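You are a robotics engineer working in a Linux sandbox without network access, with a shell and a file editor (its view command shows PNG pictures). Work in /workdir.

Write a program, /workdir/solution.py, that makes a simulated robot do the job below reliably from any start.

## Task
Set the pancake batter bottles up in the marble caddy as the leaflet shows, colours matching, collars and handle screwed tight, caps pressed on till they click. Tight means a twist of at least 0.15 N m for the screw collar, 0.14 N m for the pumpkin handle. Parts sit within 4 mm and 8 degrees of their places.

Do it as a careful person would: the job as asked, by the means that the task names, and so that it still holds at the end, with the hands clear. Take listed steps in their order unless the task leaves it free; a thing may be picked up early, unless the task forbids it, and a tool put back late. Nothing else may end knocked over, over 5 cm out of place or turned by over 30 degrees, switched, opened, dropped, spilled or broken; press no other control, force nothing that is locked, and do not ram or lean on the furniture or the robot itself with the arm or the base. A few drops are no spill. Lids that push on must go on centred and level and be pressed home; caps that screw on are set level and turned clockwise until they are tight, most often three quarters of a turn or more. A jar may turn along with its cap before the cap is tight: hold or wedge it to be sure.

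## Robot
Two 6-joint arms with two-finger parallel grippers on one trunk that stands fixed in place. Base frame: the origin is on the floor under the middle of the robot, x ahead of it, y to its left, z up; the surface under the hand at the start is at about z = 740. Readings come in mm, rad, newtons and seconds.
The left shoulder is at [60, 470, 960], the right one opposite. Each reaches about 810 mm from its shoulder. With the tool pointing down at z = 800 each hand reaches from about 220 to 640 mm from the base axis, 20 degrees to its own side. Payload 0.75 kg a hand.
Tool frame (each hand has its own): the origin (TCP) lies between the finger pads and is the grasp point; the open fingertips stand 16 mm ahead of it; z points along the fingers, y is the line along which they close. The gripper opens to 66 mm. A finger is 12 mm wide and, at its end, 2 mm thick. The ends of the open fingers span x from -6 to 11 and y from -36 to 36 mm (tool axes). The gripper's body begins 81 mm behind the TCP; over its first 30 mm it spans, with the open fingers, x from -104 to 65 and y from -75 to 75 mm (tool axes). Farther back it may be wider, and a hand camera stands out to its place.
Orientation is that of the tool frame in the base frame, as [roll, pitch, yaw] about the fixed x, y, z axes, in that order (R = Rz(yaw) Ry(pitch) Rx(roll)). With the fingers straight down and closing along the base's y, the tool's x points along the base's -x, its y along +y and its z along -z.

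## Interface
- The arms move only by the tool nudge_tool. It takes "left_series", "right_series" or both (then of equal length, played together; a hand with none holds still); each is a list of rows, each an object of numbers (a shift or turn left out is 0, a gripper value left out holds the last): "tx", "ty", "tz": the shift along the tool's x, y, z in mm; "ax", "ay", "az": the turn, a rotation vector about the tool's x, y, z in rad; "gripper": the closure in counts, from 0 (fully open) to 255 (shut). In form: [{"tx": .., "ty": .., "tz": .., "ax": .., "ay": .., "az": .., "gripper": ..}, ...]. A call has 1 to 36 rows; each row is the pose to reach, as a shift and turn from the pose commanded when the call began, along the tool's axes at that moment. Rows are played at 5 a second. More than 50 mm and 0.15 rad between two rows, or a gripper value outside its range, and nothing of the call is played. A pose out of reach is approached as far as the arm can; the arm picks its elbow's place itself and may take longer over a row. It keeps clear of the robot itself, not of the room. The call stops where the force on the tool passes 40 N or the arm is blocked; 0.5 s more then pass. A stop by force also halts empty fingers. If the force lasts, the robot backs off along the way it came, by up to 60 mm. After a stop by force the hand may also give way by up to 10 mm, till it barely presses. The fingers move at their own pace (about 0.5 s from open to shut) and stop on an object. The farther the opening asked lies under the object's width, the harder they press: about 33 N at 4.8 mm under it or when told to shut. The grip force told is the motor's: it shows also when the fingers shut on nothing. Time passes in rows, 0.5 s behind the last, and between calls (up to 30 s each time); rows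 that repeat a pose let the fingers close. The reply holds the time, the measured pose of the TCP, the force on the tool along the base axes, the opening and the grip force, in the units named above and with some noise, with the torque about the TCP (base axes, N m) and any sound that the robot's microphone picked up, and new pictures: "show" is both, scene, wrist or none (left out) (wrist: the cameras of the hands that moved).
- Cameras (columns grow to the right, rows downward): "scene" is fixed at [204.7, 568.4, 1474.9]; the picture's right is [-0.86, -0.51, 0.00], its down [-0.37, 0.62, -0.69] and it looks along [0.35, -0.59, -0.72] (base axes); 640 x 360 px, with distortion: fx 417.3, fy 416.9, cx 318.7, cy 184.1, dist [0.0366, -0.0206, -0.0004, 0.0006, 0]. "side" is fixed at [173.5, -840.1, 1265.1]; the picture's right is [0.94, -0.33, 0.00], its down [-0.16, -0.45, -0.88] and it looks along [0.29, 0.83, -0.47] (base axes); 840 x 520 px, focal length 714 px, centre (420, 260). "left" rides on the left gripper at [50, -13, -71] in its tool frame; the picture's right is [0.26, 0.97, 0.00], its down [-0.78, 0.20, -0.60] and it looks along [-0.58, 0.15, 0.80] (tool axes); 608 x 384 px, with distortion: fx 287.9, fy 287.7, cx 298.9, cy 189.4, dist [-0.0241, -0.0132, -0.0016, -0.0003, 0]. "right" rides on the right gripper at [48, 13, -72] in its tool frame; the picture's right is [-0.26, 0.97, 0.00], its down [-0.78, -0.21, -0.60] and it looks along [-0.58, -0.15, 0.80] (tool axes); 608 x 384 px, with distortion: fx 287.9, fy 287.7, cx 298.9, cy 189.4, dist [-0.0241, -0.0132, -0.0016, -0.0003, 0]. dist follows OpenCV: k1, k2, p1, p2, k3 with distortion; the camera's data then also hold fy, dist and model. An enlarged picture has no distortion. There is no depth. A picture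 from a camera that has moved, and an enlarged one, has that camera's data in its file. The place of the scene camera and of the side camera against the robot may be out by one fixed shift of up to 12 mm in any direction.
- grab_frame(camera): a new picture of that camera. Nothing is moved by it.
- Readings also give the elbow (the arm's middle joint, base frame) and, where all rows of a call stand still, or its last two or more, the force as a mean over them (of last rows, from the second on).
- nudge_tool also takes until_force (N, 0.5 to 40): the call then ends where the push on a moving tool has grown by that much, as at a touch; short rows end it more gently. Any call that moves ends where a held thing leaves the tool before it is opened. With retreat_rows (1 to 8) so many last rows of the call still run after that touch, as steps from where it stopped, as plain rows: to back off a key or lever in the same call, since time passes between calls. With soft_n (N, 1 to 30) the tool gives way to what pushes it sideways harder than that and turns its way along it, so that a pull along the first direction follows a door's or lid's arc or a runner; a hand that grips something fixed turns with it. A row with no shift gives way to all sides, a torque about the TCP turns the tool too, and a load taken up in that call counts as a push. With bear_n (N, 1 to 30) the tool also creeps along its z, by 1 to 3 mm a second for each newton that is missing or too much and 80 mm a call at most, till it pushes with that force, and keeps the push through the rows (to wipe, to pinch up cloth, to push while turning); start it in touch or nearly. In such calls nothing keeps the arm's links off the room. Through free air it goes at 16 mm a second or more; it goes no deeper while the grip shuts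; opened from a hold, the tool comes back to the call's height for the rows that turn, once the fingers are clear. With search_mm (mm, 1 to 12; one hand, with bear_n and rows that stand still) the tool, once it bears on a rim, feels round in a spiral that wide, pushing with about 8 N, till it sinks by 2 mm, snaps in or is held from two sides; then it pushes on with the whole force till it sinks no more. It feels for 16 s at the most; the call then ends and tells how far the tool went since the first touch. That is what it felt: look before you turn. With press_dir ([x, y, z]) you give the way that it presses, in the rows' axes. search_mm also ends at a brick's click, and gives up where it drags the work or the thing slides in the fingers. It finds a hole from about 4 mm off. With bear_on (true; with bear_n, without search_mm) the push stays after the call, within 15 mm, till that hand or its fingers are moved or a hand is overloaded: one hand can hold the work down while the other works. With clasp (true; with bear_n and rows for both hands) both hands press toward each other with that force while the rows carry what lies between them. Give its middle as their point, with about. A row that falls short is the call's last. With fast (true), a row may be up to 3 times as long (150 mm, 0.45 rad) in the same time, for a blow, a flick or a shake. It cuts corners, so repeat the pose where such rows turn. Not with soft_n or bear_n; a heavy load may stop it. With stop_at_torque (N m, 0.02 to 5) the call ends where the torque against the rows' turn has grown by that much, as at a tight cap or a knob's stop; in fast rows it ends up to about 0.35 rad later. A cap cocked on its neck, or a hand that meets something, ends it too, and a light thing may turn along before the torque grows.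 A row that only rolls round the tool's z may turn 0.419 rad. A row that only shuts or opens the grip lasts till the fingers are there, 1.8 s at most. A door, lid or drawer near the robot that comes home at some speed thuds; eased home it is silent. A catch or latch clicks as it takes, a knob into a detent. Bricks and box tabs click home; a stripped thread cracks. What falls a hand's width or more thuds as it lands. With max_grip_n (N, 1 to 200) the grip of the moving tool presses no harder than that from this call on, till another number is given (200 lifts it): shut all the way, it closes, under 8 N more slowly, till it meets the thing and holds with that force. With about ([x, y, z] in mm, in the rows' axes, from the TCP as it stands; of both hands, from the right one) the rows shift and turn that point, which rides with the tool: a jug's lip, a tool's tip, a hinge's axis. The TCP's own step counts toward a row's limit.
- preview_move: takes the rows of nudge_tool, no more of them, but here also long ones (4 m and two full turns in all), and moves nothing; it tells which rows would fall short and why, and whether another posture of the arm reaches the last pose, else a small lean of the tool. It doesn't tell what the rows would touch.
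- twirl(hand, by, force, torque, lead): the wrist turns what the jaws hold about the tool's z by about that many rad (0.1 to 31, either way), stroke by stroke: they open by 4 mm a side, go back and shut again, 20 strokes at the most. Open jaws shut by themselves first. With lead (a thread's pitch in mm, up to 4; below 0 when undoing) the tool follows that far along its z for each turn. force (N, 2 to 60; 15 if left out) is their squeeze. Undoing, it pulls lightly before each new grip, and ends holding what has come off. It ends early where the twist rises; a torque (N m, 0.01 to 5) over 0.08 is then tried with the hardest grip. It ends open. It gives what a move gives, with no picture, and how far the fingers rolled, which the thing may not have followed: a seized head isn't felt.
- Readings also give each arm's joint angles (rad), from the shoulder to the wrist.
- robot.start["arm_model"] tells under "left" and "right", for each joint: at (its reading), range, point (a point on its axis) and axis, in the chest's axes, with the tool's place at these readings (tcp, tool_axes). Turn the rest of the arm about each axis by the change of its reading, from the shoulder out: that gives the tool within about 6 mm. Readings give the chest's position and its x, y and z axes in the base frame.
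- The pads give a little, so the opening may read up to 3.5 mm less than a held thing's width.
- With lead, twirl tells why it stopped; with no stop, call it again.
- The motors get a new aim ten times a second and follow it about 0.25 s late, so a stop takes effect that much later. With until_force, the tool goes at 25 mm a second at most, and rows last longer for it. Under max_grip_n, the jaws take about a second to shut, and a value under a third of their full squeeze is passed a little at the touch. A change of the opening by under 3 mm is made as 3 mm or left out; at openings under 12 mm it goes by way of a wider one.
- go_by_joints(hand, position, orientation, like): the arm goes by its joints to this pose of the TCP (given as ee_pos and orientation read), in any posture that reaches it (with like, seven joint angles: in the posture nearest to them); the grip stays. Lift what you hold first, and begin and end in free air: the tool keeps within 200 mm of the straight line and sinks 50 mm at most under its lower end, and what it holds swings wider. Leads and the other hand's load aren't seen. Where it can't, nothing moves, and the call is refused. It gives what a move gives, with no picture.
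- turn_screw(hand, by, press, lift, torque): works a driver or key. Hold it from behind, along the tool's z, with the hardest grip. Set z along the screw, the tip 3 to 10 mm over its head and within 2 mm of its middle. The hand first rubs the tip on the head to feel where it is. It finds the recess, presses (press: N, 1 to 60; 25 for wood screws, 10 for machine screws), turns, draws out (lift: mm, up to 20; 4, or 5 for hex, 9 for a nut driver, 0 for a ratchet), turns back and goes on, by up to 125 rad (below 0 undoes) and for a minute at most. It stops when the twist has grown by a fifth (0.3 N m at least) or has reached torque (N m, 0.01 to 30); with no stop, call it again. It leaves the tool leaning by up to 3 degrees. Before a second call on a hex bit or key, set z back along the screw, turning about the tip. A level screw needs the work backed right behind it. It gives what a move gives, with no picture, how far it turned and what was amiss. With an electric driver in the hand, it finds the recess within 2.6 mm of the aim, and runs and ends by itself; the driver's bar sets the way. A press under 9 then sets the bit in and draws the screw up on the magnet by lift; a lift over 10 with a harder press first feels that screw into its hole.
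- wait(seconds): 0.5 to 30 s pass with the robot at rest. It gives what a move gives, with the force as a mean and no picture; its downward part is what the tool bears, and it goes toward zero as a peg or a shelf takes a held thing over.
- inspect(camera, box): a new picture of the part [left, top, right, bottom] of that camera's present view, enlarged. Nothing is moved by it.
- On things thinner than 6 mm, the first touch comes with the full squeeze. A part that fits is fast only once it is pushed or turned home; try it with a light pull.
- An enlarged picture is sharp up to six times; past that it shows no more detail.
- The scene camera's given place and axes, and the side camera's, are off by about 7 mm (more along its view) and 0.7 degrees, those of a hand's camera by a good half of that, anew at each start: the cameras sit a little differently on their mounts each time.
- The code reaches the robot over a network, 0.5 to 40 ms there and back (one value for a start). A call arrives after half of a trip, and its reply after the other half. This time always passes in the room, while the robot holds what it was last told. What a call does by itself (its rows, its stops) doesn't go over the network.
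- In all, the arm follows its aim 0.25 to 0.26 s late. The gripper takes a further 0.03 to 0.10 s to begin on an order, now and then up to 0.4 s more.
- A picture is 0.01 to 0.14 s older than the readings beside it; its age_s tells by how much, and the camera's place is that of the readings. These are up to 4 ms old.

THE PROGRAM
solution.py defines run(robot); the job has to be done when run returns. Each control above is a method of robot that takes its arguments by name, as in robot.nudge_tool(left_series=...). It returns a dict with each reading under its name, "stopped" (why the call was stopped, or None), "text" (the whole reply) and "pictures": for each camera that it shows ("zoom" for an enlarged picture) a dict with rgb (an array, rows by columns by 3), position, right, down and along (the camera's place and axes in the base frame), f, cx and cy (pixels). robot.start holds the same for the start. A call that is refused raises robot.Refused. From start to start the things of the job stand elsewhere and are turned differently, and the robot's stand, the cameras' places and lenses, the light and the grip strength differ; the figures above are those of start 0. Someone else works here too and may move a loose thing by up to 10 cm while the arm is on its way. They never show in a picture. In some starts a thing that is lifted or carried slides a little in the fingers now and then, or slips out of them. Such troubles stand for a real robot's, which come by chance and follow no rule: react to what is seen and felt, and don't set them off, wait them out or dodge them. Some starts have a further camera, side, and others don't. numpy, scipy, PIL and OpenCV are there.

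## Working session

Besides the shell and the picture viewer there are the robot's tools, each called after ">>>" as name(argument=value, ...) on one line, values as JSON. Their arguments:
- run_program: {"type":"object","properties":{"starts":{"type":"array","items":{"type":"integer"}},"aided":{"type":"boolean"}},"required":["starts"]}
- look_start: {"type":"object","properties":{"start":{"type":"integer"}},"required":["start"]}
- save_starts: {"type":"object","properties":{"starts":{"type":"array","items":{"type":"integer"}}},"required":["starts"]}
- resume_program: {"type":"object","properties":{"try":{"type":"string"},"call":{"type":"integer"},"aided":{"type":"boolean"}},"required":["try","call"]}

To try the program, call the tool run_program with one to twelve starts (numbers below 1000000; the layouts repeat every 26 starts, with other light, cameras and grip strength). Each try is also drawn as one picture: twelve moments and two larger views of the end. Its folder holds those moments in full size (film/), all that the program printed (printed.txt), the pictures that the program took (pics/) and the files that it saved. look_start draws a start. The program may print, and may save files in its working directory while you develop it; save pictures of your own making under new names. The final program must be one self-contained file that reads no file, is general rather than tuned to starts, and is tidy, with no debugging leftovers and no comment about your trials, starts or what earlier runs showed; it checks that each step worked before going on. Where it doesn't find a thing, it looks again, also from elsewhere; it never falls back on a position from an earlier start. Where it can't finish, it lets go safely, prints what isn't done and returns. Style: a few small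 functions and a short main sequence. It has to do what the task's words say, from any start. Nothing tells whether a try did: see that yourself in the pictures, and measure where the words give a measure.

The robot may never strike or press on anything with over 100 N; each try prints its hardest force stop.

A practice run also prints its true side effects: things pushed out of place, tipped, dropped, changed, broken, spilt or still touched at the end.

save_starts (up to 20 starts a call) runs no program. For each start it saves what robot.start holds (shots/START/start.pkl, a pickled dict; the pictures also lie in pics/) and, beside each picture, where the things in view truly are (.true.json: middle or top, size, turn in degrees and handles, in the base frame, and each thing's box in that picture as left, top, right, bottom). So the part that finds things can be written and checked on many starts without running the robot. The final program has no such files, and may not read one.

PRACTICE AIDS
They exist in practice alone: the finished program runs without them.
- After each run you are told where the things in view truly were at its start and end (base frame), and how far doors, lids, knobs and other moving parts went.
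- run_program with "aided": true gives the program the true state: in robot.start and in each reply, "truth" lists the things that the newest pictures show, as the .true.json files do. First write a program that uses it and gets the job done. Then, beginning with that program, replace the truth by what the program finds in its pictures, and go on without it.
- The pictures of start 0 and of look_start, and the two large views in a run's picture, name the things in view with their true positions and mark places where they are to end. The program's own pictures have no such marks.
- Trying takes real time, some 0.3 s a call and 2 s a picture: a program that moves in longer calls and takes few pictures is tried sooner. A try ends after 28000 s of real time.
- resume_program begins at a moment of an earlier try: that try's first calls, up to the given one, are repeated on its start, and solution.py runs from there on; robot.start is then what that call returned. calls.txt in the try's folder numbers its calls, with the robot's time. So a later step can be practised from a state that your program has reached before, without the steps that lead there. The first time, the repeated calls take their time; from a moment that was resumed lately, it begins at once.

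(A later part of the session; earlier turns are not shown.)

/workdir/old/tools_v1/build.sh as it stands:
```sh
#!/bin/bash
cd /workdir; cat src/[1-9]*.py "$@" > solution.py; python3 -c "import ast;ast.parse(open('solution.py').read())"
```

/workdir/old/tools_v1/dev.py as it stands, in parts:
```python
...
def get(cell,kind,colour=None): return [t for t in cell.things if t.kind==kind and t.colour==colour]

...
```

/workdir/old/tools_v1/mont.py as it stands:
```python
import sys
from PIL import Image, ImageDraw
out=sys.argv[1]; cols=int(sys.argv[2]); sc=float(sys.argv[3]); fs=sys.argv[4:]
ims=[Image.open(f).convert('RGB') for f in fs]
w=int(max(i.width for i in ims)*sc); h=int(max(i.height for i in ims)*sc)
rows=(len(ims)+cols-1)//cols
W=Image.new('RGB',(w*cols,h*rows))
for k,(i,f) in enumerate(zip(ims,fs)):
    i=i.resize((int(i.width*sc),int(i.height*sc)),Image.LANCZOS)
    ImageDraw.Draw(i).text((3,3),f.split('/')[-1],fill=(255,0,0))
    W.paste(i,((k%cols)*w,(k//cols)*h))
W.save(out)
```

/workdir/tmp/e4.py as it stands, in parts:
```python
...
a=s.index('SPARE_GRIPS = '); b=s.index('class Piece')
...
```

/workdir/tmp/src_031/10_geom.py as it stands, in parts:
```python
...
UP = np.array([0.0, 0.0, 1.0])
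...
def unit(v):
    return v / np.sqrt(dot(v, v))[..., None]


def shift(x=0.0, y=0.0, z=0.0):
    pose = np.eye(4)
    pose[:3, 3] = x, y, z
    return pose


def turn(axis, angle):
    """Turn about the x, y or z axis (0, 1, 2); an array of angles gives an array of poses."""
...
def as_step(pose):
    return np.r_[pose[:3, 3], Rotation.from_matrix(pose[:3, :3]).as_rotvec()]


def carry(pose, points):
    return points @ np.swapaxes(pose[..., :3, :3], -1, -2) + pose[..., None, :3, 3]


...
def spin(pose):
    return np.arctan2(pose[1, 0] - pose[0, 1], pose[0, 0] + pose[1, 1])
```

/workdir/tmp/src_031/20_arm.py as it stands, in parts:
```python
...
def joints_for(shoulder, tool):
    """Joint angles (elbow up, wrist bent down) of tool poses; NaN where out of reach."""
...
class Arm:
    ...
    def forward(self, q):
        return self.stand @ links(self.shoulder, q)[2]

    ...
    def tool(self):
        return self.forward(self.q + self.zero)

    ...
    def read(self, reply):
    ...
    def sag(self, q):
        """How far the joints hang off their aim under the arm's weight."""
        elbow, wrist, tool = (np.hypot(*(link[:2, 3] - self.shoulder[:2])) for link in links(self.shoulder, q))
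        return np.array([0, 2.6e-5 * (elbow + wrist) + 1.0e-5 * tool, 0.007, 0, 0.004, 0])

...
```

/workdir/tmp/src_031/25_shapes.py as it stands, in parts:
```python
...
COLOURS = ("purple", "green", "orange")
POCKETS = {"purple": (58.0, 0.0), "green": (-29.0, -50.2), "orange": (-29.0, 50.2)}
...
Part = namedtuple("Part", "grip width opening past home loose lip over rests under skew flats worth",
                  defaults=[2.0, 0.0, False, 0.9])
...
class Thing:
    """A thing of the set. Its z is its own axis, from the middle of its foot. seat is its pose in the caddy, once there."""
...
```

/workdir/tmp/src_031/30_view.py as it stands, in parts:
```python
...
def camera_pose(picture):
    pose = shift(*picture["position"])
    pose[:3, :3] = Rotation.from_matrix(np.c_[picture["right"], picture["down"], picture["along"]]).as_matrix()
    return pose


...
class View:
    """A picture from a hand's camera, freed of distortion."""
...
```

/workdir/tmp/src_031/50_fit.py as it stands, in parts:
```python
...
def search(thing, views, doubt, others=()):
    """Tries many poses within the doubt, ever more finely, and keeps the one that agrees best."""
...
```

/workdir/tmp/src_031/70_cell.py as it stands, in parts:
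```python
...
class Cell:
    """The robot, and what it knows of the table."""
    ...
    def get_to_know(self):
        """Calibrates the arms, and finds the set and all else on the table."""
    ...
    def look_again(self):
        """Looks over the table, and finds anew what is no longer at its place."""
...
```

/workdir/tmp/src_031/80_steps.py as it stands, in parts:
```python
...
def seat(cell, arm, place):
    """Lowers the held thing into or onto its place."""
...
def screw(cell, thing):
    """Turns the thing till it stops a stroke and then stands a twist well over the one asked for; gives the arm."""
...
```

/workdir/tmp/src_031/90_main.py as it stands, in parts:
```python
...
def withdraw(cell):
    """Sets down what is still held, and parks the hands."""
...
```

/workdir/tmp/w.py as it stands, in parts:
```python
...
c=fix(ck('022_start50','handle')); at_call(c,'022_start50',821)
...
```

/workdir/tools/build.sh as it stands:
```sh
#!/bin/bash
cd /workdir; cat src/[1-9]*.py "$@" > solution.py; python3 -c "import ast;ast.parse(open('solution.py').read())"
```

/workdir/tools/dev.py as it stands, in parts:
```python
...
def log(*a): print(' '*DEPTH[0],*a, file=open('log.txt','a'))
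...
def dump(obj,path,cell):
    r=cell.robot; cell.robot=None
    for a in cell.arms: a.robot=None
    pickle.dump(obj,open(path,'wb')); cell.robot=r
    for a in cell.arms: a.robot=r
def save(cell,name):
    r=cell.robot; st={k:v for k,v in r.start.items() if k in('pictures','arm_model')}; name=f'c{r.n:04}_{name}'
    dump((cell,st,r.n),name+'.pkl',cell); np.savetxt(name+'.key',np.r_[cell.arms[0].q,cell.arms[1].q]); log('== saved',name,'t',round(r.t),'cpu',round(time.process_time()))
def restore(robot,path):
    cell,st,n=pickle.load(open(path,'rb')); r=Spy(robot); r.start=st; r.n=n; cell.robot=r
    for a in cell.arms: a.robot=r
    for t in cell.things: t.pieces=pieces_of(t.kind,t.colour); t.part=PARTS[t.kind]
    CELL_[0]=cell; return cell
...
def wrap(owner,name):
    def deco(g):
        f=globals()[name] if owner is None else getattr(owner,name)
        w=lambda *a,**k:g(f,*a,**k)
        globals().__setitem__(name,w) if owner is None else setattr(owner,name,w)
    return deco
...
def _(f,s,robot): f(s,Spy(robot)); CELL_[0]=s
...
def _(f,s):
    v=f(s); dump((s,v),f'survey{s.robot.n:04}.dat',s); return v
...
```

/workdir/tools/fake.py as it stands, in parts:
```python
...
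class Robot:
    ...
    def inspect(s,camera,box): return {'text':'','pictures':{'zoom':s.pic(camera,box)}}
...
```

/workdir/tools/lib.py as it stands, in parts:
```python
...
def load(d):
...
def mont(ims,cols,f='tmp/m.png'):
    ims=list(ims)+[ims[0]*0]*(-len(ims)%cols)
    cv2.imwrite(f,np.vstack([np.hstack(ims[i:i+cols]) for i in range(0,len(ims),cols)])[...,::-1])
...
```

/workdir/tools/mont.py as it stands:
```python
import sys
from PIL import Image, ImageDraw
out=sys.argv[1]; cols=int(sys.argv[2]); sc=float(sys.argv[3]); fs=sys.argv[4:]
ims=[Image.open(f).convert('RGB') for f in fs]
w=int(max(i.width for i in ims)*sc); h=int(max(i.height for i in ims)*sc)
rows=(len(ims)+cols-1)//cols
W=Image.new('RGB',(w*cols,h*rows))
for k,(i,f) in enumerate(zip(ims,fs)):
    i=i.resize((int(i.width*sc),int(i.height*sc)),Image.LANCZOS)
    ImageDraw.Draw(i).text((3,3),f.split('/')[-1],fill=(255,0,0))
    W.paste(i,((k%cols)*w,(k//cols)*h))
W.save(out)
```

```bash
cd /workdir; for s in 1005 1008; do awk '/screw .*purple collar/{f=1} f' runs/032_start$s/log.txt | cut -c1-140 > tmp/p$s.txt; head -14 tmp/p$s.txt; echo ...; tail -24 tmp/p$s.txt; done; echo; for d in runs/032_* runs/026_* runs/022_*; do python3 - $d <<'E'
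import sys,re
L=open(sys.argv[1]+'/log.txt').read()
out=[]
for m in re.finditer(r'screw #\d+ t\d+ (\w+) ?(\w*)\n(.*?)let_go',L,re.S):
    if m.group(1)!='purple': continue
    w=[float(x) for x in re.findall(r'stroke \[.* w ([\d.]+) ',m.group(3))]
    if w: out.append((re.search(r'stroke (left|right).*',m.group(3)).group(0),len(w),min(w),max(w)))
print(sys.argv[1],out)
E
done
```

```text
  screw #546 t939 purple collar
   stroke right 45.0 [125.  15.]
   fit purple collar 0.69 pivot [ 1.98  3.19 -0.13] turn [0. 0. 0.]  v0549_collar
   settle 2 [-0.21  1.16  2.71] [-0.  -0.1  0.3]
   settle 7 [-0.61 -0.22 -1.32] [-0.2  0.4  0.3]
     stroke [598.9  -4.1 866.2] F [-5.4 -4.  -1.9] T [-0.02  0.16  0.04] -0.08 w 36.1 28.1
     stroke [599.8  -5.4 867.8] F [-4.6 -3.1 -1.2] T [ 0.07 -0.05 -0.02] -0.02 w 37.2 28.1
     stroke [599.2  -4.9 868.3] F [-4.3 -4.2 -1.2] T [-0.05  0.04  0.01] 0.00 w 36.2 28.1
     stroke [599.3  -4.7 869.1] F [-3.8 -4.2 -0.9] T [-0.08  0.02 -0.04] -0.01 w 37.2 27.7
     stroke [598.   -5.  863.7] F [-3.5 -3.6 -2.3] T [-0.1  -0.02 -0.03] 0.04 w 36.1 27.8
     stroke [599.5  -3.7 870.7] F [-3.5 -1.5  0. ] T [-0.07  0.06  0.02] 0.01 w 37.1 28.2
     stroke [599.9  -3.5 870.2] F [-4.6 -4.1 -2.5] T [-0.01 -0.05  0.02] 0.07 w 36.1 28.0
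     stroke [599.3  -5.2 869.4] F [-4.4 -3.5 -0.9] T [-0.03  0.05  0.01] -0.01 w 37.2 27.6
     stroke [598.   -4.2 867.9] F [-4.5 -3.5 -0.8] T [-0.07 -0.01 -0.01] 0.04 w 36.1 28.3
...
     stroke [599.1  -4.3 861.5] F [-5.  -5.6 -2.4] T [-0.14  0.03 -0.03] 0.02 w 37.1 28.1
     stroke [599.2  -4.6 861.7] F [-5.3 -4.  -1.8] T [-0.02 -0.03  0.01] 0.05 w 36.1 27.9
     stroke [598.8  -4.8 862.4] F [-3.8 -3.9 -1.5] T [-0.03 -0.05 -0.03] 0.03 w 37.1 27.8
     stroke [600.   -3.7 861.5] F [-2.3 -0.3 -1.3] T [ 0.1  -0.18  0.02] 0.11 w 36.1 28.1
     stroke [599.4  -4.2 860.8] F [-1.6 -2.9  0.6] T [-0.03  0.01 -0.02] -0.01 w 37.2 27.8
     stroke [600.2  -5.  862.3] F [-3.6 -2.6 -0.6] T [ 0.   -0.04  0.03] 0.06 w 36.1 28.0
     stroke [599.2  -4.6 859.4] F [-1.5 -2.5 -0.6] T [ 0.03 -0.07  0.  ] 0.04 w 37.1 28.0
     stroke [600.3  -2.3 863.8] F [ 0.3 -0.3  3. ] T [-0.06  0.14  0.05] -0.03 w 36.1 27.9
     stroke [599.9  -3.1 862.5] F [-3.3 -3.2 -0.6] T [-0.01 -0.04 -0.02] 0.02 w 37.2 28.2
     stroke [599.5  -4.4 857.8] F [-1.4 -1.5  0.1] T [-0.11  0.12  0.04] 0.00 w 36.1 27.9
     stroke [598.2  -5.4 859.5] F [-6.2 -3.9 -1.9] T [-0.15  0.15 -0.02] -0.06 w 37.0 28.3
     stroke [600.9  -2.4 867.6] F [-4.7 -3.3 -1.2] T [ 0.03 -0.03 -0.01] -0.00 w 36.0 27.5
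      ! 723 nudge_tool stopped in row 5 (right hand): the torque grew by the amount asked; the commanded pose is now the measured one []
     stroke [601.6  -1.8 870.2] F [-6.  -3.5 -1.9] T [-0.13  0.09 -0.06] -0.07 w 37.0 28.3
     stroke [601.3  -3.9 857.6] F [-1.6 -1.  -3.4] T [ 0.15 -0.18  0.14] 0.25 w 36.1 27.6
     stroke [601.8  -2.8 857. ] F [ 5.2  2.9 -0.3] T [-0.19  0.06  0.21] 0.23 w 36.1 28.4
     stroke [601.2  -2.4 856.5] F [4.9 3.1 0.1] T [-0.28 -0.03  0.32] 0.47 w 36.1 27.7
   let_go #727 t1260 right purple collar
  watch az 115 el 16 far 203
  check #730 t1266 right purple collar [602.   0. 843.] 96.00
   fit purple collar 0.75 pivot [-0.85  0.51  0.19] turn [-1.04  0.19  0.  ] l [-2.5  0.7  0. ] 0.47 n49 r [-2.  -1.4  0.6] 0.49 n43 v0734_c
     -> off [-0.9   0.24 -6.81] tilt [-1.04  0.19  0.  ]
 withdraw #735 t1272
 == saved c0738_end t 1278 cpu 64
  screw #718 t1358 purple collar
   stroke right 45.0 [365.  25.]
   fit purple collar 0.67 pivot [ 0.91  3.23 -1.19] turn [0. 0. 0.]  v0721_collar
   settle 1 [0.59 0.26 1.67] [-0.4  0.1 -0.1]
   settle 0 [-0.92  0.27 -0.51] [-0.1  0.4 -0.1]
     stroke [595.6 -19.5 862.3] F [3.6 3.4 0.3] T [ 0.08 -0.04  0.05] 0.03 w 36.7 32.9
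     stroke [596.3 -20.1 866.6] F [ 4.1  3.2 -0.3] T [-0.09  0.04  0.04] 0.06 w 37.1 33.3
     stroke [596.5 -18.8 867.4] F [3.6 1.7 1.6] T [0.01 0.08 0.06] -0.01 w 36.3 33.0
     stroke [596.  -18.7 864.7] F [ 5.4  4.1 -3.9] T [ 0.16 -0.1   0.05] 0.04 w 35.9 32.9
     stroke [598.4 -19.1 872. ] F [4.4 1.6 1.8] T [-0.07 -0.01  0.02] 0.07 w 36.7 32.8
     stroke [598.4 -18.7 868.9] F [3.9 2.2 0.3] T [0.02 0.03 0.06] 0.02 w 37.1 33.2
     stroke [598.3 -19.4 868.5] F [3.1 2.  0.4] T [-0.09  0.02  0.07] 0.11 w 37.1 33.1
     stroke [597.6 -18.4 867.5] F [4.5 4.5 0.5] T [ 0.09 -0.05  0.05] 0.04 w 36.3 33.0
     stroke [597.3 -19.  868.3] F [5.7 4.2 0.5] T [ 0.03 -0.06  0.06] 0.09 w 36.3 32.8
...
     stroke [596.3 -19.2 858.2] F [ 2.5  2.2 -0.8] T [ 0.05 -0.09  0.05] 0.09 w 36.3 33.1
     stroke [596.6 -19.2 861.2] F [ 3.   3.2 -0.8] T [ 0.16 -0.07  0.  ] -0.04 w 37.1 33.3
     stroke [597.4 -18.6 863.6] F [3. 1. 1.] T [-0.01  0.1   0.07] -0.01 w 37.1 32.9
     stroke [598.6 -17.8 864.1] F [3.7 1.6 0.3] T [-0.04  0.04  0.07] 0.06 w 36.7 33.0
     stroke [598.5 -19.4 863.3] F [ 4.9  2.5 -0.6] T [ 0.06 -0.15  0.06] 0.15 w 35.9 32.8
     stroke [597.  -18.5 863. ] F [4.  3.4 0.8] T [ 0.01 -0.04  0.02] 0.05 w 36.7 33.5
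     stroke [597.7 -18.9 863. ] F [3.8 2.7 1.5] T [ 0.04 -0.05  0.06] 0.08 w 37.1 33.1
     stroke [597.8 -18.7 862.2] F [4.1 2.8 0.1] T [-0.01  0.    0.06] 0.07 w 37.1 33.0
     stroke [598.2 -19.1 862.5] F [2.8 2.3 1.4] T [-0.02  0.    0.04] 0.05 w 36.7 32.8
     stroke [597.8 -19.4 861.5] F [4.1 2.5 0.3] T [-0.13 -0.04  0.07] 0.18 w 36.3 33.0
     stroke [596.5 -18.7 861.8] F [ 3.3  2.3 -0.1] T [0.   0.08 0.06] -0.01 w 36.7 32.9
     stroke [596.3 -19.  861.6] F [ 2.8  1.8 -0.1] T [0.03 0.06 0.04] -0.03 w 37.1 32.7
     stroke [597.3 -19.5 860.5] F [ 4.9  2.  -0.5] T [0.03 0.03 0.03] -0.01 w 37.1 32.4
     stroke [597.9 -19.1 863.6] F [4.2 3.2 1.1] T [0.01 0.   0.03] 0.02 w 37.1 32.9
      ! 825 nudge_tool stopped in row 4 (right hand): the torque grew by the amount asked; the commanded pose is now the measured one []
     stroke [596.7 -18.7 861.1] F [-1.3 -1.7  2.1] T [ 0.13 -0.23 -0.12] 0.04 w 36.3 33.3
     stroke [598.9 -17.8 857.5] F [1.7 0.1 6.1] T [-0.01  0.14  0.28] 0.14 w 37.1 33.9
   let_go #827 t1589 right purple collar
  watch az 132 el 27 far 252
  check #830 t1596 right purple collar [598. -18. 843.] 96.00
   fit purple collar 0.70 pivot [0.31 0.13 0.12] turn [ 0.12  0.53 -0.01] l [ 0.  -0.2  0.2] 0.60 n51 r [ 0.2 -1.8  0.6] 0.61 n48 v0834_coll
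     -> off [ 0.17  0.16 -6.88] tilt [ 0.12  0.53 -0.01]
 withdraw #835 t1602
 == saved c0838_end t 1608 cpu 130

runs/032_start1005 [('stroke right 45.0 [125.  15.]', 85, 36.0, 37.2)]
runs/032_start1008 [('stroke right 45.0 [365.  25.]', 52, 35.9, 37.1)]
runs/026_start52 [('stroke left 45.0 [275.  15.]', 93, 35.8, 37.0)]
runs/026_start54 [('stroke right 30.0 [95. 55.]', 26, 35.5, 37.2)]
runs/026_start56 [('stroke right 40.0 [140.  15.]', 87, 36.3, 37.4)]
runs/026_start57 [('stroke left 30.0 [370.  70.]', 24, 36.3, 37.2)]
runs/026_start58 [('stroke right 45.0 [110.  20.]', 67, 35.9, 37.0)]
runs/026_start59 [('stroke left 45.0 [235.  25.]', 54, 36.0, 37.1)]
runs/026_start61 [('stroke left 25.0 [340.  60.]', 23, 36.0, 37.1)]
runs/026_start63 [('stroke right 45.0 [360.  15.]', 90, 36.1, 37.3)]
runs/022_start27 []
runs/022_start29 [('stroke left 40.0 [265.  25.]', 54, 36.0, 37.2)]
runs/022_start34 [('stroke right 45.0 [150.  25.]', 56, 36.2, 37.3)]
runs/022_start36 [('stroke right 45.0 [310.  20.]', 67, 36.1, 37.2)]
runs/022_start39 [('stroke left 30.0 [175.  70.]', 21, 35.9, 37.2)]
runs/022_start46 [('stroke right 45.0 [80. 25.]', 53, 35.9, 37.1)]
runs/022_start48 [('stroke left 25.0 [330.  60.]', 23, 36.1, 37.2)]
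runs/022_start50 [('stroke left 30.0 [365.  70.]', 20, 36.2, 37.2)]
```

```bash
cd /workdir && cat > tmp/st.py <<'E'
exec(open('/workdir/tools/lib.py').read())
import types
_m=sys.modules['devmod']=types.ModuleType('devmod')
class OldPart(tuple):
    def __new__(c,*a): return tuple.__new__(c,a)
for _c in(Cell,Arm,Thing,Piece,View): setattr(_m,_c.__name__,_c)
_m.Part=OldPart
def calls(d):
    out={}
    for blk in re.split(r'\n(?=\d+ (?:nudge_tool|wait|inspect) )','\n'+open(d+'/texts.txt').read())[1:]:
        n=int(blk.split()[0]); r={'head':blk.split('\n')[0]}
        for k,v in re.findall(r'\n ?((?:left|right)_[a-z_ ]+): (.*)',blk): r[k]=eval(v)
        out[n]=r
    return out
if __name__=='__main__':
    d=sys.argv[1]; cell=pickle.load(open(sorted(glob.glob(d+'/c*.pkl'))[-1],'rb'))[0]; C=calls(d)
    arm=cell.arms[sys.argv[2]=='right']
    for n in range(int(sys.argv[3]),int(sys.argv[4])):
        if arm.name+'_ee_pos' in C[n]:
            arm.read(C[n]); print(n,'S' if 'torque' in C[n]['head'] else ' ',arm.tool[:3,3].round(1),(arm.q*1000).round().astype(int),arm.width,arm.force)
E
python3 tmp/st.py runs/032_start1005 right 556 590; python3 tmp/st.py runs/032_start1005 right 706 728
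```

```text
556   [604.6  -2.1 860.5] [ 553 1179  442  613  988 -856] 51.8 [ 1.2  0.8 -1.4]
557   [602.9  -3.5 859. ] [ 554 1158  487  618  971 -866] 51.8 [ 3.   1.1 -0.9]
558   [603.5  -1.7 862.5] [ 554 1164  466  622  978 -867] 51.8 [ 1.   0.7 -2. ]
559   [602.4  -2.6 862.9] [ 554 1149  494  628  968 -878] 51.8 [ 5.3  3.1 -0.4]
560   [602.   -1.7 864.3] [ 554 1167  451  619  998 -862] 51.8 [-2.2 -1.1  0.3]
561 S [598.9  -4.1 866.2] [ 611  991  795  447  698 -567] 36.1 [-5.4 -4.  -1.9]
562   [605.3  -0.9 868.8] [ 555 1156  466  620  971 -864] 47.0 [2.2 0.8 0.5]
563 S [599.8  -5.4 867.8] [ 607  988  796  456  700 -581] 37.2 [-4.6 -3.1 -1.2]
564   [604.   -1.7 871. ] [ 553 1145  481  628  973 -878] 47.2 [0.7 0.4 1.2]
565 S [599.2  -4.9 868.3] [ 609  993  782  442  717 -564] 36.2 [-4.3 -4.2 -1.2]
566   [603.1  -0.9 868.3] [ 555 1156  465  621  983 -872] 47.3 [0.5 1.2 0.6]
567 S [599.3  -4.7 869.1] [ 609  989  790  444  708 -566] 37.2 [-3.8 -4.2 -0.9]
568   [602.6  -1.1 864.8] [ 556 1161  464  618  984 -860] 47.2 [1.8 0.6 0.2]
569 S [598.   -5.  863.7] [ 609  998  785  446  717 -572] 36.1 [-3.5 -3.6 -2.3]
570   [601.7  -1.  868. ] [ 555 1158  459  620  994 -868] 47.0 [-0.2 -0.5  0.6]
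571 S [599.5  -3.7 870.7] [ 611  985  796  448  696 -569] 37.1 [-3.5 -1.5  0. ]
572   [602.7  -1.6 869. ] [ 554 1148  479  625  979 -874] 47.0 [-1.8 -0.1  0.9]
573 S [599.9  -3.5 870.2] [ 610  989  790  450  700 -570] 36.1 [-4.6 -4.1 -2.5]
574   [603.8  -0.7 872. ] [ 556 1141  488  625  965 -873] 47.0 [0.4 0.7 1.3]
575 S [599.3  -5.2 869.4] [ 609  988  788  441  712 -562] 37.2 [-4.4 -3.5 -0.9]
576   [602.6  -1.  866.1] [ 555 1159  465  623  984 -869] 47.2 [0.9 1.2 1.1]
577 S [598.   -4.2 867.9] [ 612  990  788  436  713 -557] 36.1 [-4.5 -3.5 -0.8]
578   [602.2  -0.4 869.7] [ 557 1145  483  622  973 -868] 47.0 [-0.2  1.1  0.7]
579 S [599.6  -3.4 868.1] [ 610  998  774  443  717 -561] 37.2 [-3.  -1.8 -0.2]
580   [603.5  -1.5 864.3] [ 554 1173  442  617  995 -860] 47.2 [2.6 0.9 0.8]
581 S [599.   -5.9 868.5] [ 609  983  803  446  700 -566] 36.2 [-5.4 -4.2 -0.9]
582   [602.5  -1.  869.9] [ 556 1147  479  622  978 -867] 47.2 [0.8 1.2 1.1]
583 S [599.5  -3.4 867.6] [ 611  993  789  445  699 -563] 37.2 [-2.4 -1.6 -1. ]
584   [602.2  -1.6 866.6] [ 555 1141  502  630  963 -884] 47.2 [-0.4  1.3  0.4]
585 S [598.7  -4.4 864.6] [ 610  994  793  449  702 -574] 36.1 [-3.9 -2.5 -0.5]
586   [602.8  -1.5 868.1] [ 554 1160  455  618  993 -864] 47.0 [-0.9  0.   0.3]
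587 S [599.4  -4.2 867.8] [ 610  990  793  449  700 -567] 37.2 [-4.9 -3.7 -1. ]
588   [604.2  -0.6 864.1] [ 555 1170  452  620  981 -864] 47.2 [1.4 1.5 0.1]
589 S [598.3  -6.6 863.8] [ 608  992  795  444  711 -564] 36.1 [-6.7 -3.9 -1.9]
706   [602.   -1.3 861.6] [ 555 1165  467  625  983 -872] 47.0 [-1.  -0.4  0.3]
707 S [599.4  -4.2 860.8] [ 608  998  803  471  683 -590] 37.2 [-1.6 -2.9  0.6]
708   [604.2  -1.  861.8] [ 555 1166  467  625  969 -876] 47.2 [-0.2  1.1  1.6]
709 S [600.2  -5.  862.3] [ 607  995  805  470  681 -589] 36.1 [-3.6 -2.6 -0.6]
710   [602.9  -0.  862.1] [ 557 1160  478  628  965 -877] 47.0 [1.5 1.4 0.2]
711 S [599.2  -4.6 859.4] [ 608 1000  803  465  684 -584] 37.1 [-1.5 -2.5 -0.6]
712   [602.3  -1.8 865. ] [ 553 1138  517  645  951 -895] 47.0 [ 0.8 -0.1  1.6]
713 S [600.3  -2.3 863.8] [ 611 1003  783  452  693 -573] 36.1 [ 0.3 -0.3  3. ]
714   [603.3  -0.9 863.1] [ 554 1161  473  629  971 -882] 47.0 [-0.4 -0.6  0.8]
715 S [599.9  -3.1 862.5] [ 611 1002  789  450  691 -576] 37.2 [-3.3 -3.2 -0.6]
716   [602.2  -0.  861.2] [ 558 1158  483  622  964 -878] 47.2 [1.  0.8 0.8]
717 S [599.5  -4.4 857.8] [ 609 1008  787  456  697 -572] 36.1 [-1.4 -1.5  0.1]
718   [601.8  -1.7 856.3] [ 555 1171  471  626  978 -875] 47.0 [ 2.   1.2 -0.2]
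719 S [598.2  -5.4 859.5] [ 609 1000  796  453  701 -571] 37.0 [-6.2 -3.9 -1.9]
720   [603.6  -1.7 862.6] [ 553 1162  472  627  974 -875] 47.0 [-3.7 -2.4  0.1]
721 S [600.9  -2.4 867.6] [ 611  995  790  451  685 -572] 36.0 [-4.7 -3.3 -1.2]
722   [603.9  -0.9 859.8] [ 555 1171  462  621  973 -869] 47.0 [ 2.   1.2 -0.1]
723 S [601.6  -1.8 870.2] [ 600 1009  754  504  726 -650] 37.0 [-6.  -3.5 -1.9]
724   [606.    0.5 857.2] [ 553 1189  441  637  968 -879] 47.0 [ 2.9  1.4 -0.7]
725   [601.3  -3.9 857.6] [ 564 1105  598  606  890 -850] 36.1 [-1.6 -1.  -3.4]
726   [601.8  -2.8 857. ] [ 575 1087  635  575  845 -788] 36.1 [ 5.2  2.9 -0.3]
727   [601.2  -2.4 856.5] [ 587 1060  690  544  789 -739] 36.1 [4.9 3.1 0.1]
```

```bash
cd /workdir && cat > tmp/st2.py <<'E'
exec(open('/workdir/tmp/st.py').read().replace("__name__=='__main__'","0"))
d=sys.argv[1]; cell=pickle.load(open(sorted(glob.glob(sys.argv[2]+'/c*.pkl'))[-1],'rb'))[0]
ims=[]
for n in sys.argv[3:]:
    j=json.load(open(f'{d}/pics/{n}_zoom.json'))
    if n==sys.argv[3]: print(j)
    C=camera_pose(j)
    arm=cell.arms[int(C[1,3]<-5)]
    for arm in cell.arms:
        T=C@np.linalg.inv(arm.eye); q=joints_for(arm.shoulder,T); T=arm.forward(q+arm.zero) if not np.isnan(q).any() else T
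        print(n,arm.name,T[:3,3].round(1),'heading',np.degrees(np.arctan2(T[1,2],T[0,2])).round(),'slant',np.degrees(np.arccos(-T[2,2])).round(),q.round(2))
    ims.append(cv2.imread(f'{d}/pics/{n}_zoom.png')[...,::-1])
print([np.degrees(a.zero).round(1) for a in cell.arms])
mont(ims,3)
E
python3 tmp/st2.py runs/031_start1005 runs/032_start1005 635 666 867 903 932 961; ls runs/032_start1005/pics/*zoom.png | tail -4
```

```text
{'position': [569.4, -92.3, 925.0], 'right': [-0.849, 0.4767, 0.228], 'down': [0.2755, 0.0312, 0.9608], 'along': [0.4509, 0.8786, -0.1579], 'f': 579.5, 'cx': 341.4, 'cy': 390.5, 'age_s': 0.029}
635 left [608.6 -15.3 908.5] heading 74.0 slant 46.0 [-0.89   nan   nan   nan   nan   nan]
635 right [603.5  -2.8 907. ] heading 70.0 slant 46.0 [ 0.55  1.11  0.43  0.59  1.04 -0.83]
666 left [608.6 -18.8 904.1] heading 73.0 slant 45.0 [-0.89   nan   nan   nan   nan   nan]
666 right [603.5  -6.4 902.6] heading 70.0 slant 45.0 [ 0.55  1.09  0.49  0.59  1.01 -0.83]
867 left [608.7 -26.4 901.1] heading 76.0 slant 46.0 [-0.89   nan   nan   nan   nan   nan]
867 right [604.  -14.3 898.6] heading 72.0 slant 46.0 [ 0.53  1.08  0.53  0.64  1.02 -0.92]
903 left [608.4 -23.1 899.8] heading 76.0 slant 46.0 [-0.89   nan   nan   nan   nan   nan]
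903 right [603.8 -10.8 897.5] heading 72.0 slant 45.0 [ 0.54  1.11  0.46  0.63  1.05 -0.89]
932 left [610.4 -22.6 903.3] heading 75.0 slant 46.0 [-0.89   nan   nan   nan   nan   nan]
932 right [605.6 -10.3 901.1] heading 72.0 slant 46.0 [ 0.54  1.1   0.47  0.63  1.04 -0.89]
961 left [610.6 -23.7 902.8] heading 76.0 slant 46.0 [-0.89   nan   nan   nan   nan   nan]
961 right [605.9 -11.5 900.5] heading 72.0 slant 46.0 [ 0.53  1.11  0.46  0.63  1.04 -0.89]
[array([ 0.2, -0.1,  0.4,  2.4,  0.4,  0.5]), array([ 2.2,  0.4, -0.3, -3.3, -3.4,  0.7])]
runs/032_start1005/pics/595_zoom.png
runs/032_start1005/pics/599_zoom.png
runs/032_start1005/pics/788_zoom.png
runs/032_start1005/pics/790_zoom.png
```

View /workdir/tmp/m.png

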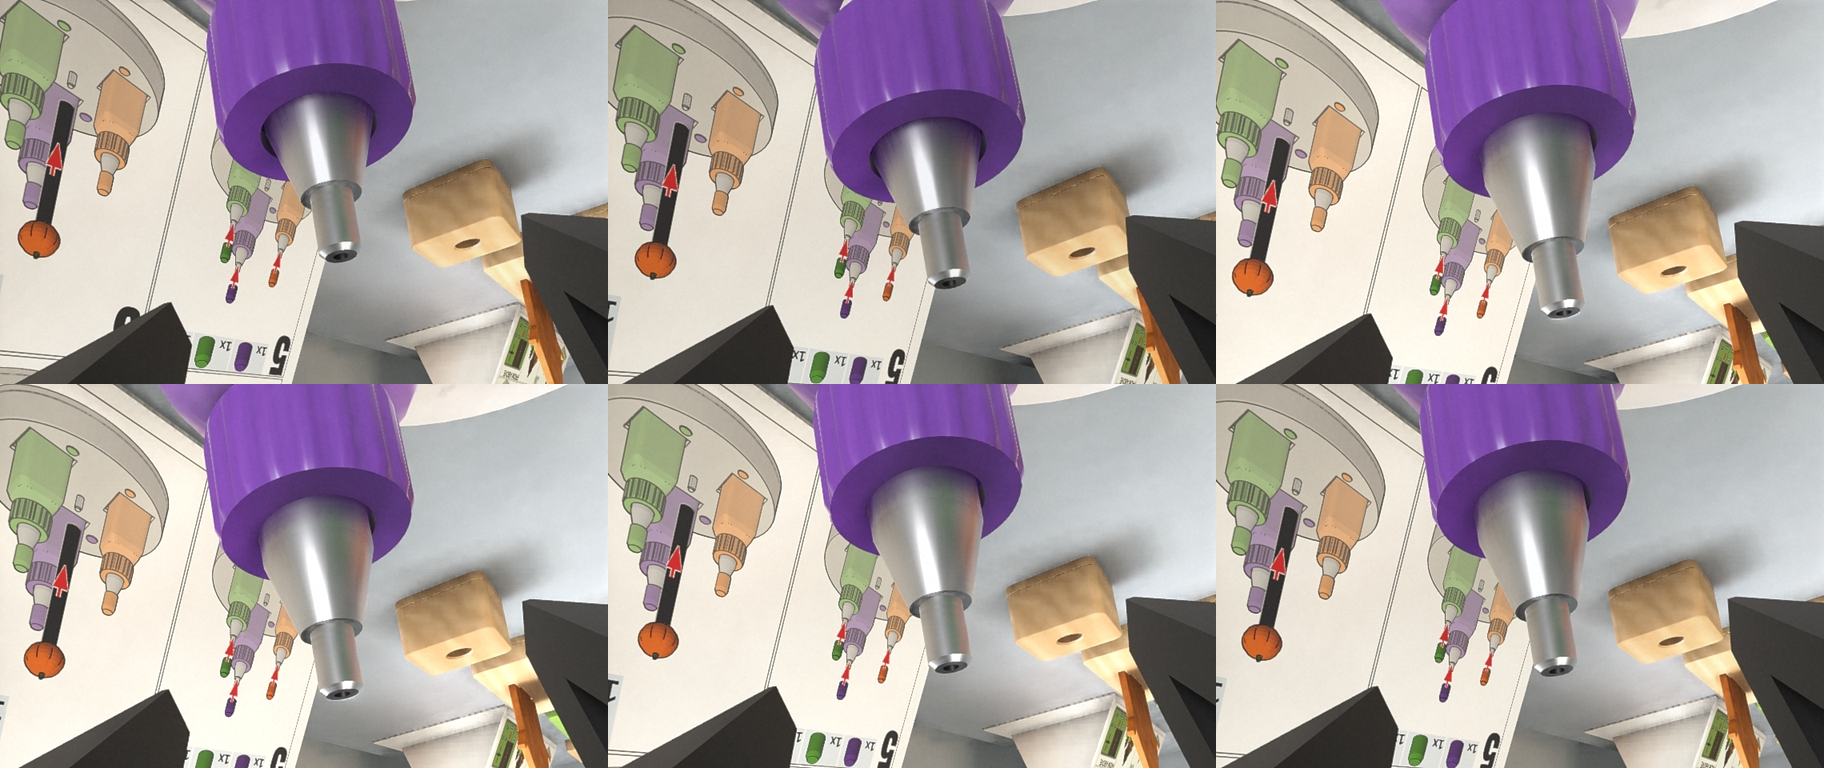

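```bash
cd /workdir && ls runs/031_start1005/pics | head -8; cat runs/031_start1005/pics/001_left.json; echo; cat > tmp/rebuild.py <<'E'
exec(open('/workdir/tmp/st.py').read().replace("__name__=='__main__'","0"))
for _c in(Cell,Arm,Thing,Piece,View): _c.__module__='devmod'
Part.__module__='devmod'
d=sys.argv[1]; old,st,n=pickle.load(open(sorted(glob.glob(sys.argv[2]+'/c*.pkl'))[0],'rb')); _m.Part=Part
end=old
import copy
cell=Cell.__new__(Cell); cell.robot=None; cell.arms=copy.deepcopy(old.arms)
cell.caddy, cell.clutter, cell.watcher, cell.surveys = Thing("caddy"), np.zeros((0, 4)), None, 3
cell.things = [cell.caddy, *(Thing(kind, colour) for kind in ("bottle", "collar", "cap") for colour in COLOURS),Thing("block"), Thing("handle"), *(Thing("nozzle") for _ in COLOURS)]
for a in cell.arms: a.zero,a.mount,a.stand=np.zeros(6),np.eye(4),np.eye(4)
def survey():
    views=[]
    for f in sorted(glob.glob(d+'/pics/*_left.json')):
        k=os.path.basename(f)[:3]
        if k=='000': continue
        if len(views)==30: break
        P={}
        for a in cell.arms:
            f2=sorted(glob.glob(f'{d}/pics/*_{a.name}.json')); f2=[x for x in f2 if not os.path.basename(x).startswith('000')][len(views)//2]
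            p=json.load(open(f2)); p['rgb']=cv2.imread(f2[:-4]+'png')[...,::-1].copy(); P[a]=p
            a.q=joints_for(a.shoulder,camera_pose(p)@np.linalg.inv(a.eye)); a.width=66.
        views+=[View(a,P[a],cell.arms) for a in cell.arms]
    return views
cell.survey=survey; cell.get_to_know(); del cell.survey
for c in(cell,old): print([np.degrees(a.zero).round(2) for a in c.arms],as_step(c.arms[0].stand).round(3),c.caddy.pose[:3,3],np.degrees(spin(c.caddy.pose)))
noz=[t for t in cell.things if t.kind=='nozzle']
for t in cell.things:
    if t.kind in('bottle','collar','nozzle'):
        t.seat=shift(*POCKETS[t.colour or COLOURS[noz.index(t)]],t.part.home); t.pose=cell.caddy.pose@t.seat
pickle.dump((cell,st,824),open('tmp/cell1005.pkl','wb'))
E
python3 tmp/rebuild.py runs/031_start1005 runs/032_start1005
```

```text
000_left.json
000_left.png
000_right.json
000_right.png
000_scene.json
000_scene.png
000_side.json
000_side.png
{"position": [233.6, 170.3, 1099.1], "right": [0.1807, 0.9824, 0.0483], "down": [0.8741, -0.183, 0.45], "along": [0.4509, -0.0391, -0.8917], "f": 287.9, "cx": 298.9, "cy": 189.4, "fy": 287.7, "dist": [-0.0241, -0.0132, -0.0016, -0.0003, 0], "model": "radial", "age_s": 0.027}
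[array([ 0.13, -0.08,  0.3 ,  2.45,  0.39,  0.46]), array([ 2.24,  0.33, -0.34, -3.35, -3.43,  0.71])] [-1.96  0.2   1.    0.    0.    0.  ] [544.03  -1.26 740.  ] 1.0274737204885327
[array([ 0.16, -0.12,  0.37,  2.44,  0.37,  0.46]), array([ 2.25,  0.35, -0.35, -3.35, -3.44,  0.72])] [-1.54  0.04  1.12  0.    0.    0.  ] [544.28  -1.02 740.  ] 1.0266220879811025
```

```bash
cd /workdir && cat > tools/wr.py <<'E'

# ---- wrench experiment
def shot(cell,point):
    p=cell.robot.r.start['pictures'].get('scene') or SCENE
    s=carry(np.linalg.inv(camera_pose(p)),point[None])[0]; m=s[:2]/s[2]*p['f']+[p['cx'],p['cy']]
    r=cell.robot.inspect(camera='scene',box=np.r_[m-(53,30),m+(53,30)].round().astype(int).tolist())
    cv2.imwrite(f's{cell.robot.n:04}.jpg',r['pictures']['zoom']['rgb'][...,::-1])
import json
SCENE=json.load(open('/workdir/runs/031_start1005/pics/000_scene.json'))
def rel(w):
    a=w.angle; G=w.foot@shift(z=w.thing.seat[2,3])@turn(2,-a)@w.hold; h=unit(G[:3,2]*(1,1,0)); B=np.array([h,np.cross(UP,h),UP])
    return f'a {np.degrees(a):5.1f} d {B@(w.arm.tool-G)[:3,3]} F {B@w.arm.force} Tz {w.arm.torque[2]:.2f} w {w.arm.width} el {w.arm.q[2]:.2f}'
for _n in('stroke','back'):
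    def g(f,s,*a,_n=_n,**k):
        try: return f(s,*a,**k)
        finally: log('W',CELL_[0].robot.n,_n,rel(s))
    wrap(Wrench,_n)(g)
def run(robot):
    cell=restore(robot,'/workdir/tmp/cell1005.pkl'); cell.robot.start=dict(cell.robot.start)
    for a in cell.arms: a.read(robot.start); a.aim=a.q-a.sag(a.q)
    cell.robot.r.start.setdefault('pictures',{})
    cell.look_again(); log('caddy',cell.caddy.pose[:3,3],np.degrees(spin(cell.caddy.pose)))
    t=[t for t in cell.things if (t.kind,t.colour)==('collar','purple')][0]
    for i in range(4):
        t.pose=cell.caddy.pose@t.seat
        try: screw(cell,t)
        except Failed as e: print(e); shot(cell,t.pivot)
        withdraw(cell)
    save(cell,'end')
E
rm tmp/only; tools/build.sh tools/dev.py tools/wr.py
```

```text
(no output)
```

>>> resume_program(try="031_start1005", call=824, aided=true)

```text
start 1005: the program crashed; ended at 1630 s after 104 calls; force stops 0; side effects: pb tip1 is still touched; picture: runs/033_start1005/film.png
truly, at the start (base frame, mm): batter bottle middle [610.0, 367.0, 795.0], turned -101.0 degrees; piping nozzle middle [469.0, -250.0, 759.0], turned 174.0 degrees; batter bottle middle [356.0, 116.0, 795.0], turned -147.0 degrees; piping nozzle middle [347.0, -91.0, 759.0], turned -99.0 degrees; batter bottle middle [574.0, 255.0, 795.0], turned 35.0 degrees; piping nozzle middle [376.0, -225.0, 759.0], turned 106.0 degrees; screw collar middle [726.0, -336.0, 750.0], turned -43.0 degrees; nozzle cap middle [436.0, -151.0, 751.0], turned -26.0 degrees; screw collar middle [563.0, -283.0, 750.0], turned 72.0 degrees; nozzle cap middle [607.0, -204.0, 751.0], turned 4.0 degrees; screw collar middle [423.0, -400.0, 750.0], turned 135.0 degrees; nozzle cap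 middle [527.0, -190.0, 751.0], turned 124.0 degrees; pumpkin handle middle [423.0, 273.0, 755.0], turned -79.0 degrees; marble caddy middle [540.0, -10.0, 765.0], turned -90.0 degrees
truly, at the end (base frame, mm): batter bottle middle [515.0, 38.0, 803.0], turned -95.0 degrees; piping nozzle middle [509.0, -62.0, 869.0], turned 127.0 degrees; batter bottle middle [509.0, -62.0, 803.0], turned 175.0 degrees; piping nozzle middle [592.0, -25.0, 871.0], turned -70.0 degrees; batter bottle middle [596.0, -20.0, 805.0], turned 87.0 degrees; piping nozzle middle [515.0, 38.0, 869.0], turned 177.0 degrees; screw collar middle [515.0, 38.0, 846.0], turned -177.0 degrees; nozzle cap middle [436.0, -151.0, 751.0], turned -26.0 degrees; screw collar middle [509.0, -62.0, 846.0], turned -48.0 degrees; nozzle cap middle [607.0, -204.0, 751.0], turned 4.0 degrees; screw collar middle [594.0, -23.0, 848.0], turned -76.0 degrees; nozzle cap middle [527.0, -190.0, 751.0], turned 124.0 degrees; pumpkin handle middle [423.0, 273.0, 755.0], turned -79.0 degrees; marble caddy middle [541.0, -14.0, 765.0], turned -93.0 degrees; leaflet middle [782.0, -27.0, 873.0], turned -86.0 degrees; sugar pumpkin middle [430.0, 440.0, 769.0], turned -90.0 degrees
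the fingers lost the purple collar
The purple collar is tight at 0.35 N m.
the fingers lost the purple collar
the fingers lost the purple collar
Traceback (most recent call last):
  File "solution.py", line 1718, in run
    withdraw(cell)
    ~~~~~~~~^^^^^^
  File "solution.py", line 1600, in <lambda>
    w=lambda *a,**k:g(f,*a,**k)
                    ~^^^^^^^^^^
  File "solution.py", line 1606, in g
    try: return f(*a,**k)
                ~^^^^^^^^
  File "solution.py", line 1500, in withdraw
    arm.grip(OPEN)
    ~~~~~~~~^^^^^^
  File "solution.py", line 277, in grip
    self.play([self.aim], width, max_grip_n=force)
    ~~~~~~~~~^^^^^^^^^^^^^^^^^^^^^^^^^^^^^^^^^^^^^
  File "solution.py", line 1600, in <lambda>
    w=lambda *a,**k:g(f,*a,**k)
                    ~^^^^^^^^^^
  File "solution.py", line 1671, in _
    r=f(s,aims,width,**k); who=sys._getframe(2).f_code.co_name
  File "solution.py", line 210, in play
    raise Failed(f"the {self.name} arm was stopped: {reply['stopped']}")
<run_path>.Failed: the left arm was stopped: stopped in row 1 (right hand): the held thing left the tool; the commanded pose is now the measured one
```

```bash
cd /workdir; grep -v "^ *stroke \[" runs/033_start1005/log.txt | cut -c1-170 | tail -62; python3 tools/mont.py tmp/m.png 2 1 runs/033_start1005/s0*.jpg; tail -45 runs/033_start1005/texts.txt | cut -c1-200
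```

```text
 look_again #824 t0
  fit caddy 0.79 pivot [ 1.26 -3.7   0.52] turn [-0.    0.   -3.02] 
  fit purple cap 0.88 pivot [ 0.14 -0.07  0.03] turn [ 0. -0.  0.] 
  fit green cap 0.91 pivot [ 0.19 -0.05 -0.68] turn [ 0. -0.  0.] 
  fit orange cap 0.92 pivot [-0.08 -0.05  0.3 ] turn [ 0. -0. -0.] 
  fit handle 0.96 pivot [0.13 0.05 0.27] turn [ 0.02  0.06 -0.01] 
  found block [650. 301. 739.] l0 0.84
 caddy [545.28  -4.96 740.52] -1.996929990343966
 screw #839 t1508 purple collar
  stroke right 45.0 [75. 20.]
  fit purple collar 0.58 pivot [ 2.18  3.83 -0.28] turn [-0.  0.  0.]  v0843_collar
  settle 1 [-0.07 -0.18  2.48] [-0.2  0.3  0.1]
  settle 7 [-0.98  0.17 -3.64] [-0.1  0.5 -0.1]
     ! 854 nudge_tool stopped in row 4 (right hand): the torque grew by the amount asked; the commanded pose is now the measured one []
  W 854 stroke a   4.9 d [-0.96  0.64 -3.01] F [-4.83  3.99  0.3 ] Tz -0.29 w 36.7 el 0.62
  W 855 back a  -0.7 d [ 3.49 -3.01  3.52] F [ 2.5 -2.5 -0.5] Tz 0.01 w 46.7 el 0.40
  W 856 stroke a   2.9 d [ 8.35  0.72 34.44] F [ 1.44 -0.75  6.8 ] Tz -0.10 w 10.8 el 0.58
  FAILED Failed('the fingers lost the purple collar')
 withdraw #857 t1537
 screw #860 t1543 purple collar
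  stroke right 45.0 [75. 20.]
  fit purple collar 0.60 pivot [ 2.7   4.06 -0.3 ] turn [0. 0. 0.]  v0863_collar
  settle 1 [0.24 0.44 0.12] [-0.1 -0.3  0.3]
  settle 7 [0.35 0.48 1.43] [ 0.2 -0.2 -0.1]
     ! 874 nudge_tool stopped in row 4 (right hand): the torque grew by the amount asked; the commanded pose is now the measured one []
  W 874 stroke a   4.5 d [-1.77 -0.37  1.79] F [-8.63  5.52 -0.4 ] Tz -0.30 w 37.0 el 0.59
  W 875 back a  -0.4 d [ 4.   -2.79  1.03] F [ 1.86 -1.32 -0.5 ] Tz -0.02 w 46.9 el 0.39
  W 876 stroke a   3.0 d [ 1.25 -1.27 18.21] F [-1.26  0.82  1.2 ] Tz -0.09 w 35.4 el 0.60
  W 877 stroke a   6.0 d [3.5  0.88 8.35] F [ 3.3  -3.16  4.5 ] Tz 0.12 w 35.0 el 0.63
  W 878 stroke a   8.7 d [3.21 1.27 8.41] F [ 8.07 -4.33  1.  ] Tz 0.27 w 34.9 el 0.68
  W 879 stroke a  11.7 d [3.09 0.98 8.81] F [ 7.89 -4.    2.2 ] Tz 0.35 w 34.6 el 0.74
  let_go #879 t1568 right purple collar
 withdraw #881 t1570
 screw #884 t1576 purple collar
  stroke right 45.0 [75. 20.]
  fit purple collar 0.61 pivot [ 3.42  5.27 -0.1 ] turn [ 0.  0. -0.]  v0887_collar
  settle 2 [-0.16  1.05 -1.05] [ 0.4  0.1 -0.4]
  settle 7 [-0.37  0.11  0.88] [ 0.1 -0.1 -0.1]
     ! 899 nudge_tool stopped in row 4 (right hand): the torque grew by the amount asked; the commanded pose is now the measured one []
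  W 899 stroke a   4.7 d [-1.94 -0.5   0.68] F [-10.35   7.07  -2.7 ] Tz -0.34 w 37.0 el 0.58
  W 900 back a  -0.6 d [ 2.56 -2.12 -2.54] F [ 3.68 -2.25  0.1 ] Tz -0.01 w 46.9 el 0.37
  W 901 stroke a   3.1 d [ 6.86  0.72 35.15] F [-0.95  1.14  6.  ] Tz -0.09 w 10.3 el 0.55
  FAILED Failed('the fingers lost the purple collar')
 withdraw #902 t1597
 screw #905 t1604 purple collar
  stroke right 45.0 [75. 20.]
  fit purple collar 0.61 pivot [ 2.87  3.75 -0.28] turn [0. 0. 0.]  v0908_collar
  settle 3 [ 0.72 -0.64 -0.98] [-0.6 -0.3 -0.1]
  settle 8 [ 0.58 -0.18  8.05] [-0.  -0.2 -0.3]
     ! 922 nudge_tool stopped in row 4 (right hand): the torque grew by the amount asked; the commanded pose is now the measured one []
  W 922 stroke a   4.4 d [-2.17 -0.07  8.06] F [-10.03   7.24   0.5 ] Tz -0.29 w 36.6 el 0.58
  W 923 back a  -0.9 d [ 5.14 -3.82  7.96] F [ 1.09 -1.25  0.3 ] Tz -0.03 w 47.6 el 0.40
  W 924 stroke a   3.1 d [ 5.27 -3.28 32.16] F [ 0.38 -0.18  8.2 ] Tz -0.06 w 33.4 el 0.57
  W 925 stroke a   5.5 d [ 4.86  0.85 11.78] F [ 3.36 -1.31  7.9 ] Tz 0.09 w 33.1 el 0.61
  W 926 stroke a   8.8 d [ 4.63  1.19 11.78] F [ 8.52 -4.54  3.3 ] Tz 0.11 w 32.6 el 0.68
  FAILED Failed('the fingers lost the purple collar')
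 withdraw #927 t1629
     ! 928 nudge_tool stopped in row 1 (right hand): the held thing left the tool; the commanded pose is now the measured one []
  FAILED Failed('the left arm was stopped: stopped in row 1 (right hand): the held thing left the tool; the commanded pose is now the measured one')
left_force: [-0.2, 0.8, -1.1]
left_mean force: [-0.02, 0.09, 0.25]
left_ft_torque: [0.02, 0.03, 0.03]
left_grip_width: 66.0
left_finger_force: 0.1
left_joint angles: [0.239, -0.349, 0.0, 2.14, 0.066, 1.166, -0.113]
left_elbow: [14.8, 481.1, 1262.0]
right_ee_pos: [608.4, -20.1, 871.4]
right_orientation: [3.063, 0.798, -2.086]
right_force: [7.8, 5.7, 3.3]
right_mean force: [7.64, 5.56, 3.58]
right_ft_torque: [0.05, -0.11, 0.11]
right_grip_width: 32.6
right_finger_force: 23.1
right_joint angles: [0.574, 1.049, 0.0, 0.682, 0.592, 0.798, -0.801]
right_elbow: [302.9, -312.8, 1058.1]
right joints allow a turn about the tool's z of: [3.84, -2.269]
chest position: [0.1, 0.0, 960.0]
chest axes: [[1.0, 0.0, 0.0], [0.0, 1.0, -0.0001], [0.0, 0.0001, 1.0]]
927 inspect {'camera': 'scene', 'box': [309, 129, 415, 189]} 
 5.97 times; it has an f, cx and cy of its own
928 nudge_tool {'left_series': 1, 'max_grip_n': 200} 
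 time_s: 1630.0
left_ee_pos: [331.8, 391.2, 1000.8]
left_orientation: [-3.096, 0.19, 2.815]
left_force: [0.0, 0.7, -0.6]
left_mean force: [-0.58, -0.1, 0.2]
left_ft_torque: [-0.05, 0.0, -0.02]
left_grip_width: 66.0
left_finger_force: 0.1
left_joint angles: [0.239, -0.349, 0.0, 2.14, 0.066, 1.166, -0.113]
left_elbow: [14.8, 481.1, 1262.0]
right_ee_pos: [608.6, -16.6, 879.4]
right_orientation: [3.061, 0.815, -2.093]
right_force: [3.0, 3.9, 3.2]
right_mean force: [4.92, 3.77, 5.3]
right_ft_torque: [-0.08, 0.06, -0.03]
right_grip_width: 6.0
right_finger_force: 26.7
right_joint angles: [0.578, 1.04, 0.0, 0.679, 0.599, 0.791, -0.796]
right_elbow: [301.9, -311.9, 1060.9]
left joints allow a turn about the tool's z of: [2.793, -3.142]
chest position: [0.1, 0.0, 960.0]
chest axes: [[1.0, 0.0, 0.0], [0.0, 1.0, -0.0001], [0.0, 0.0001, 1.0]]
stopped in row 1 (right hand): the held thing left the tool; the commanded pose is now the measured one
```

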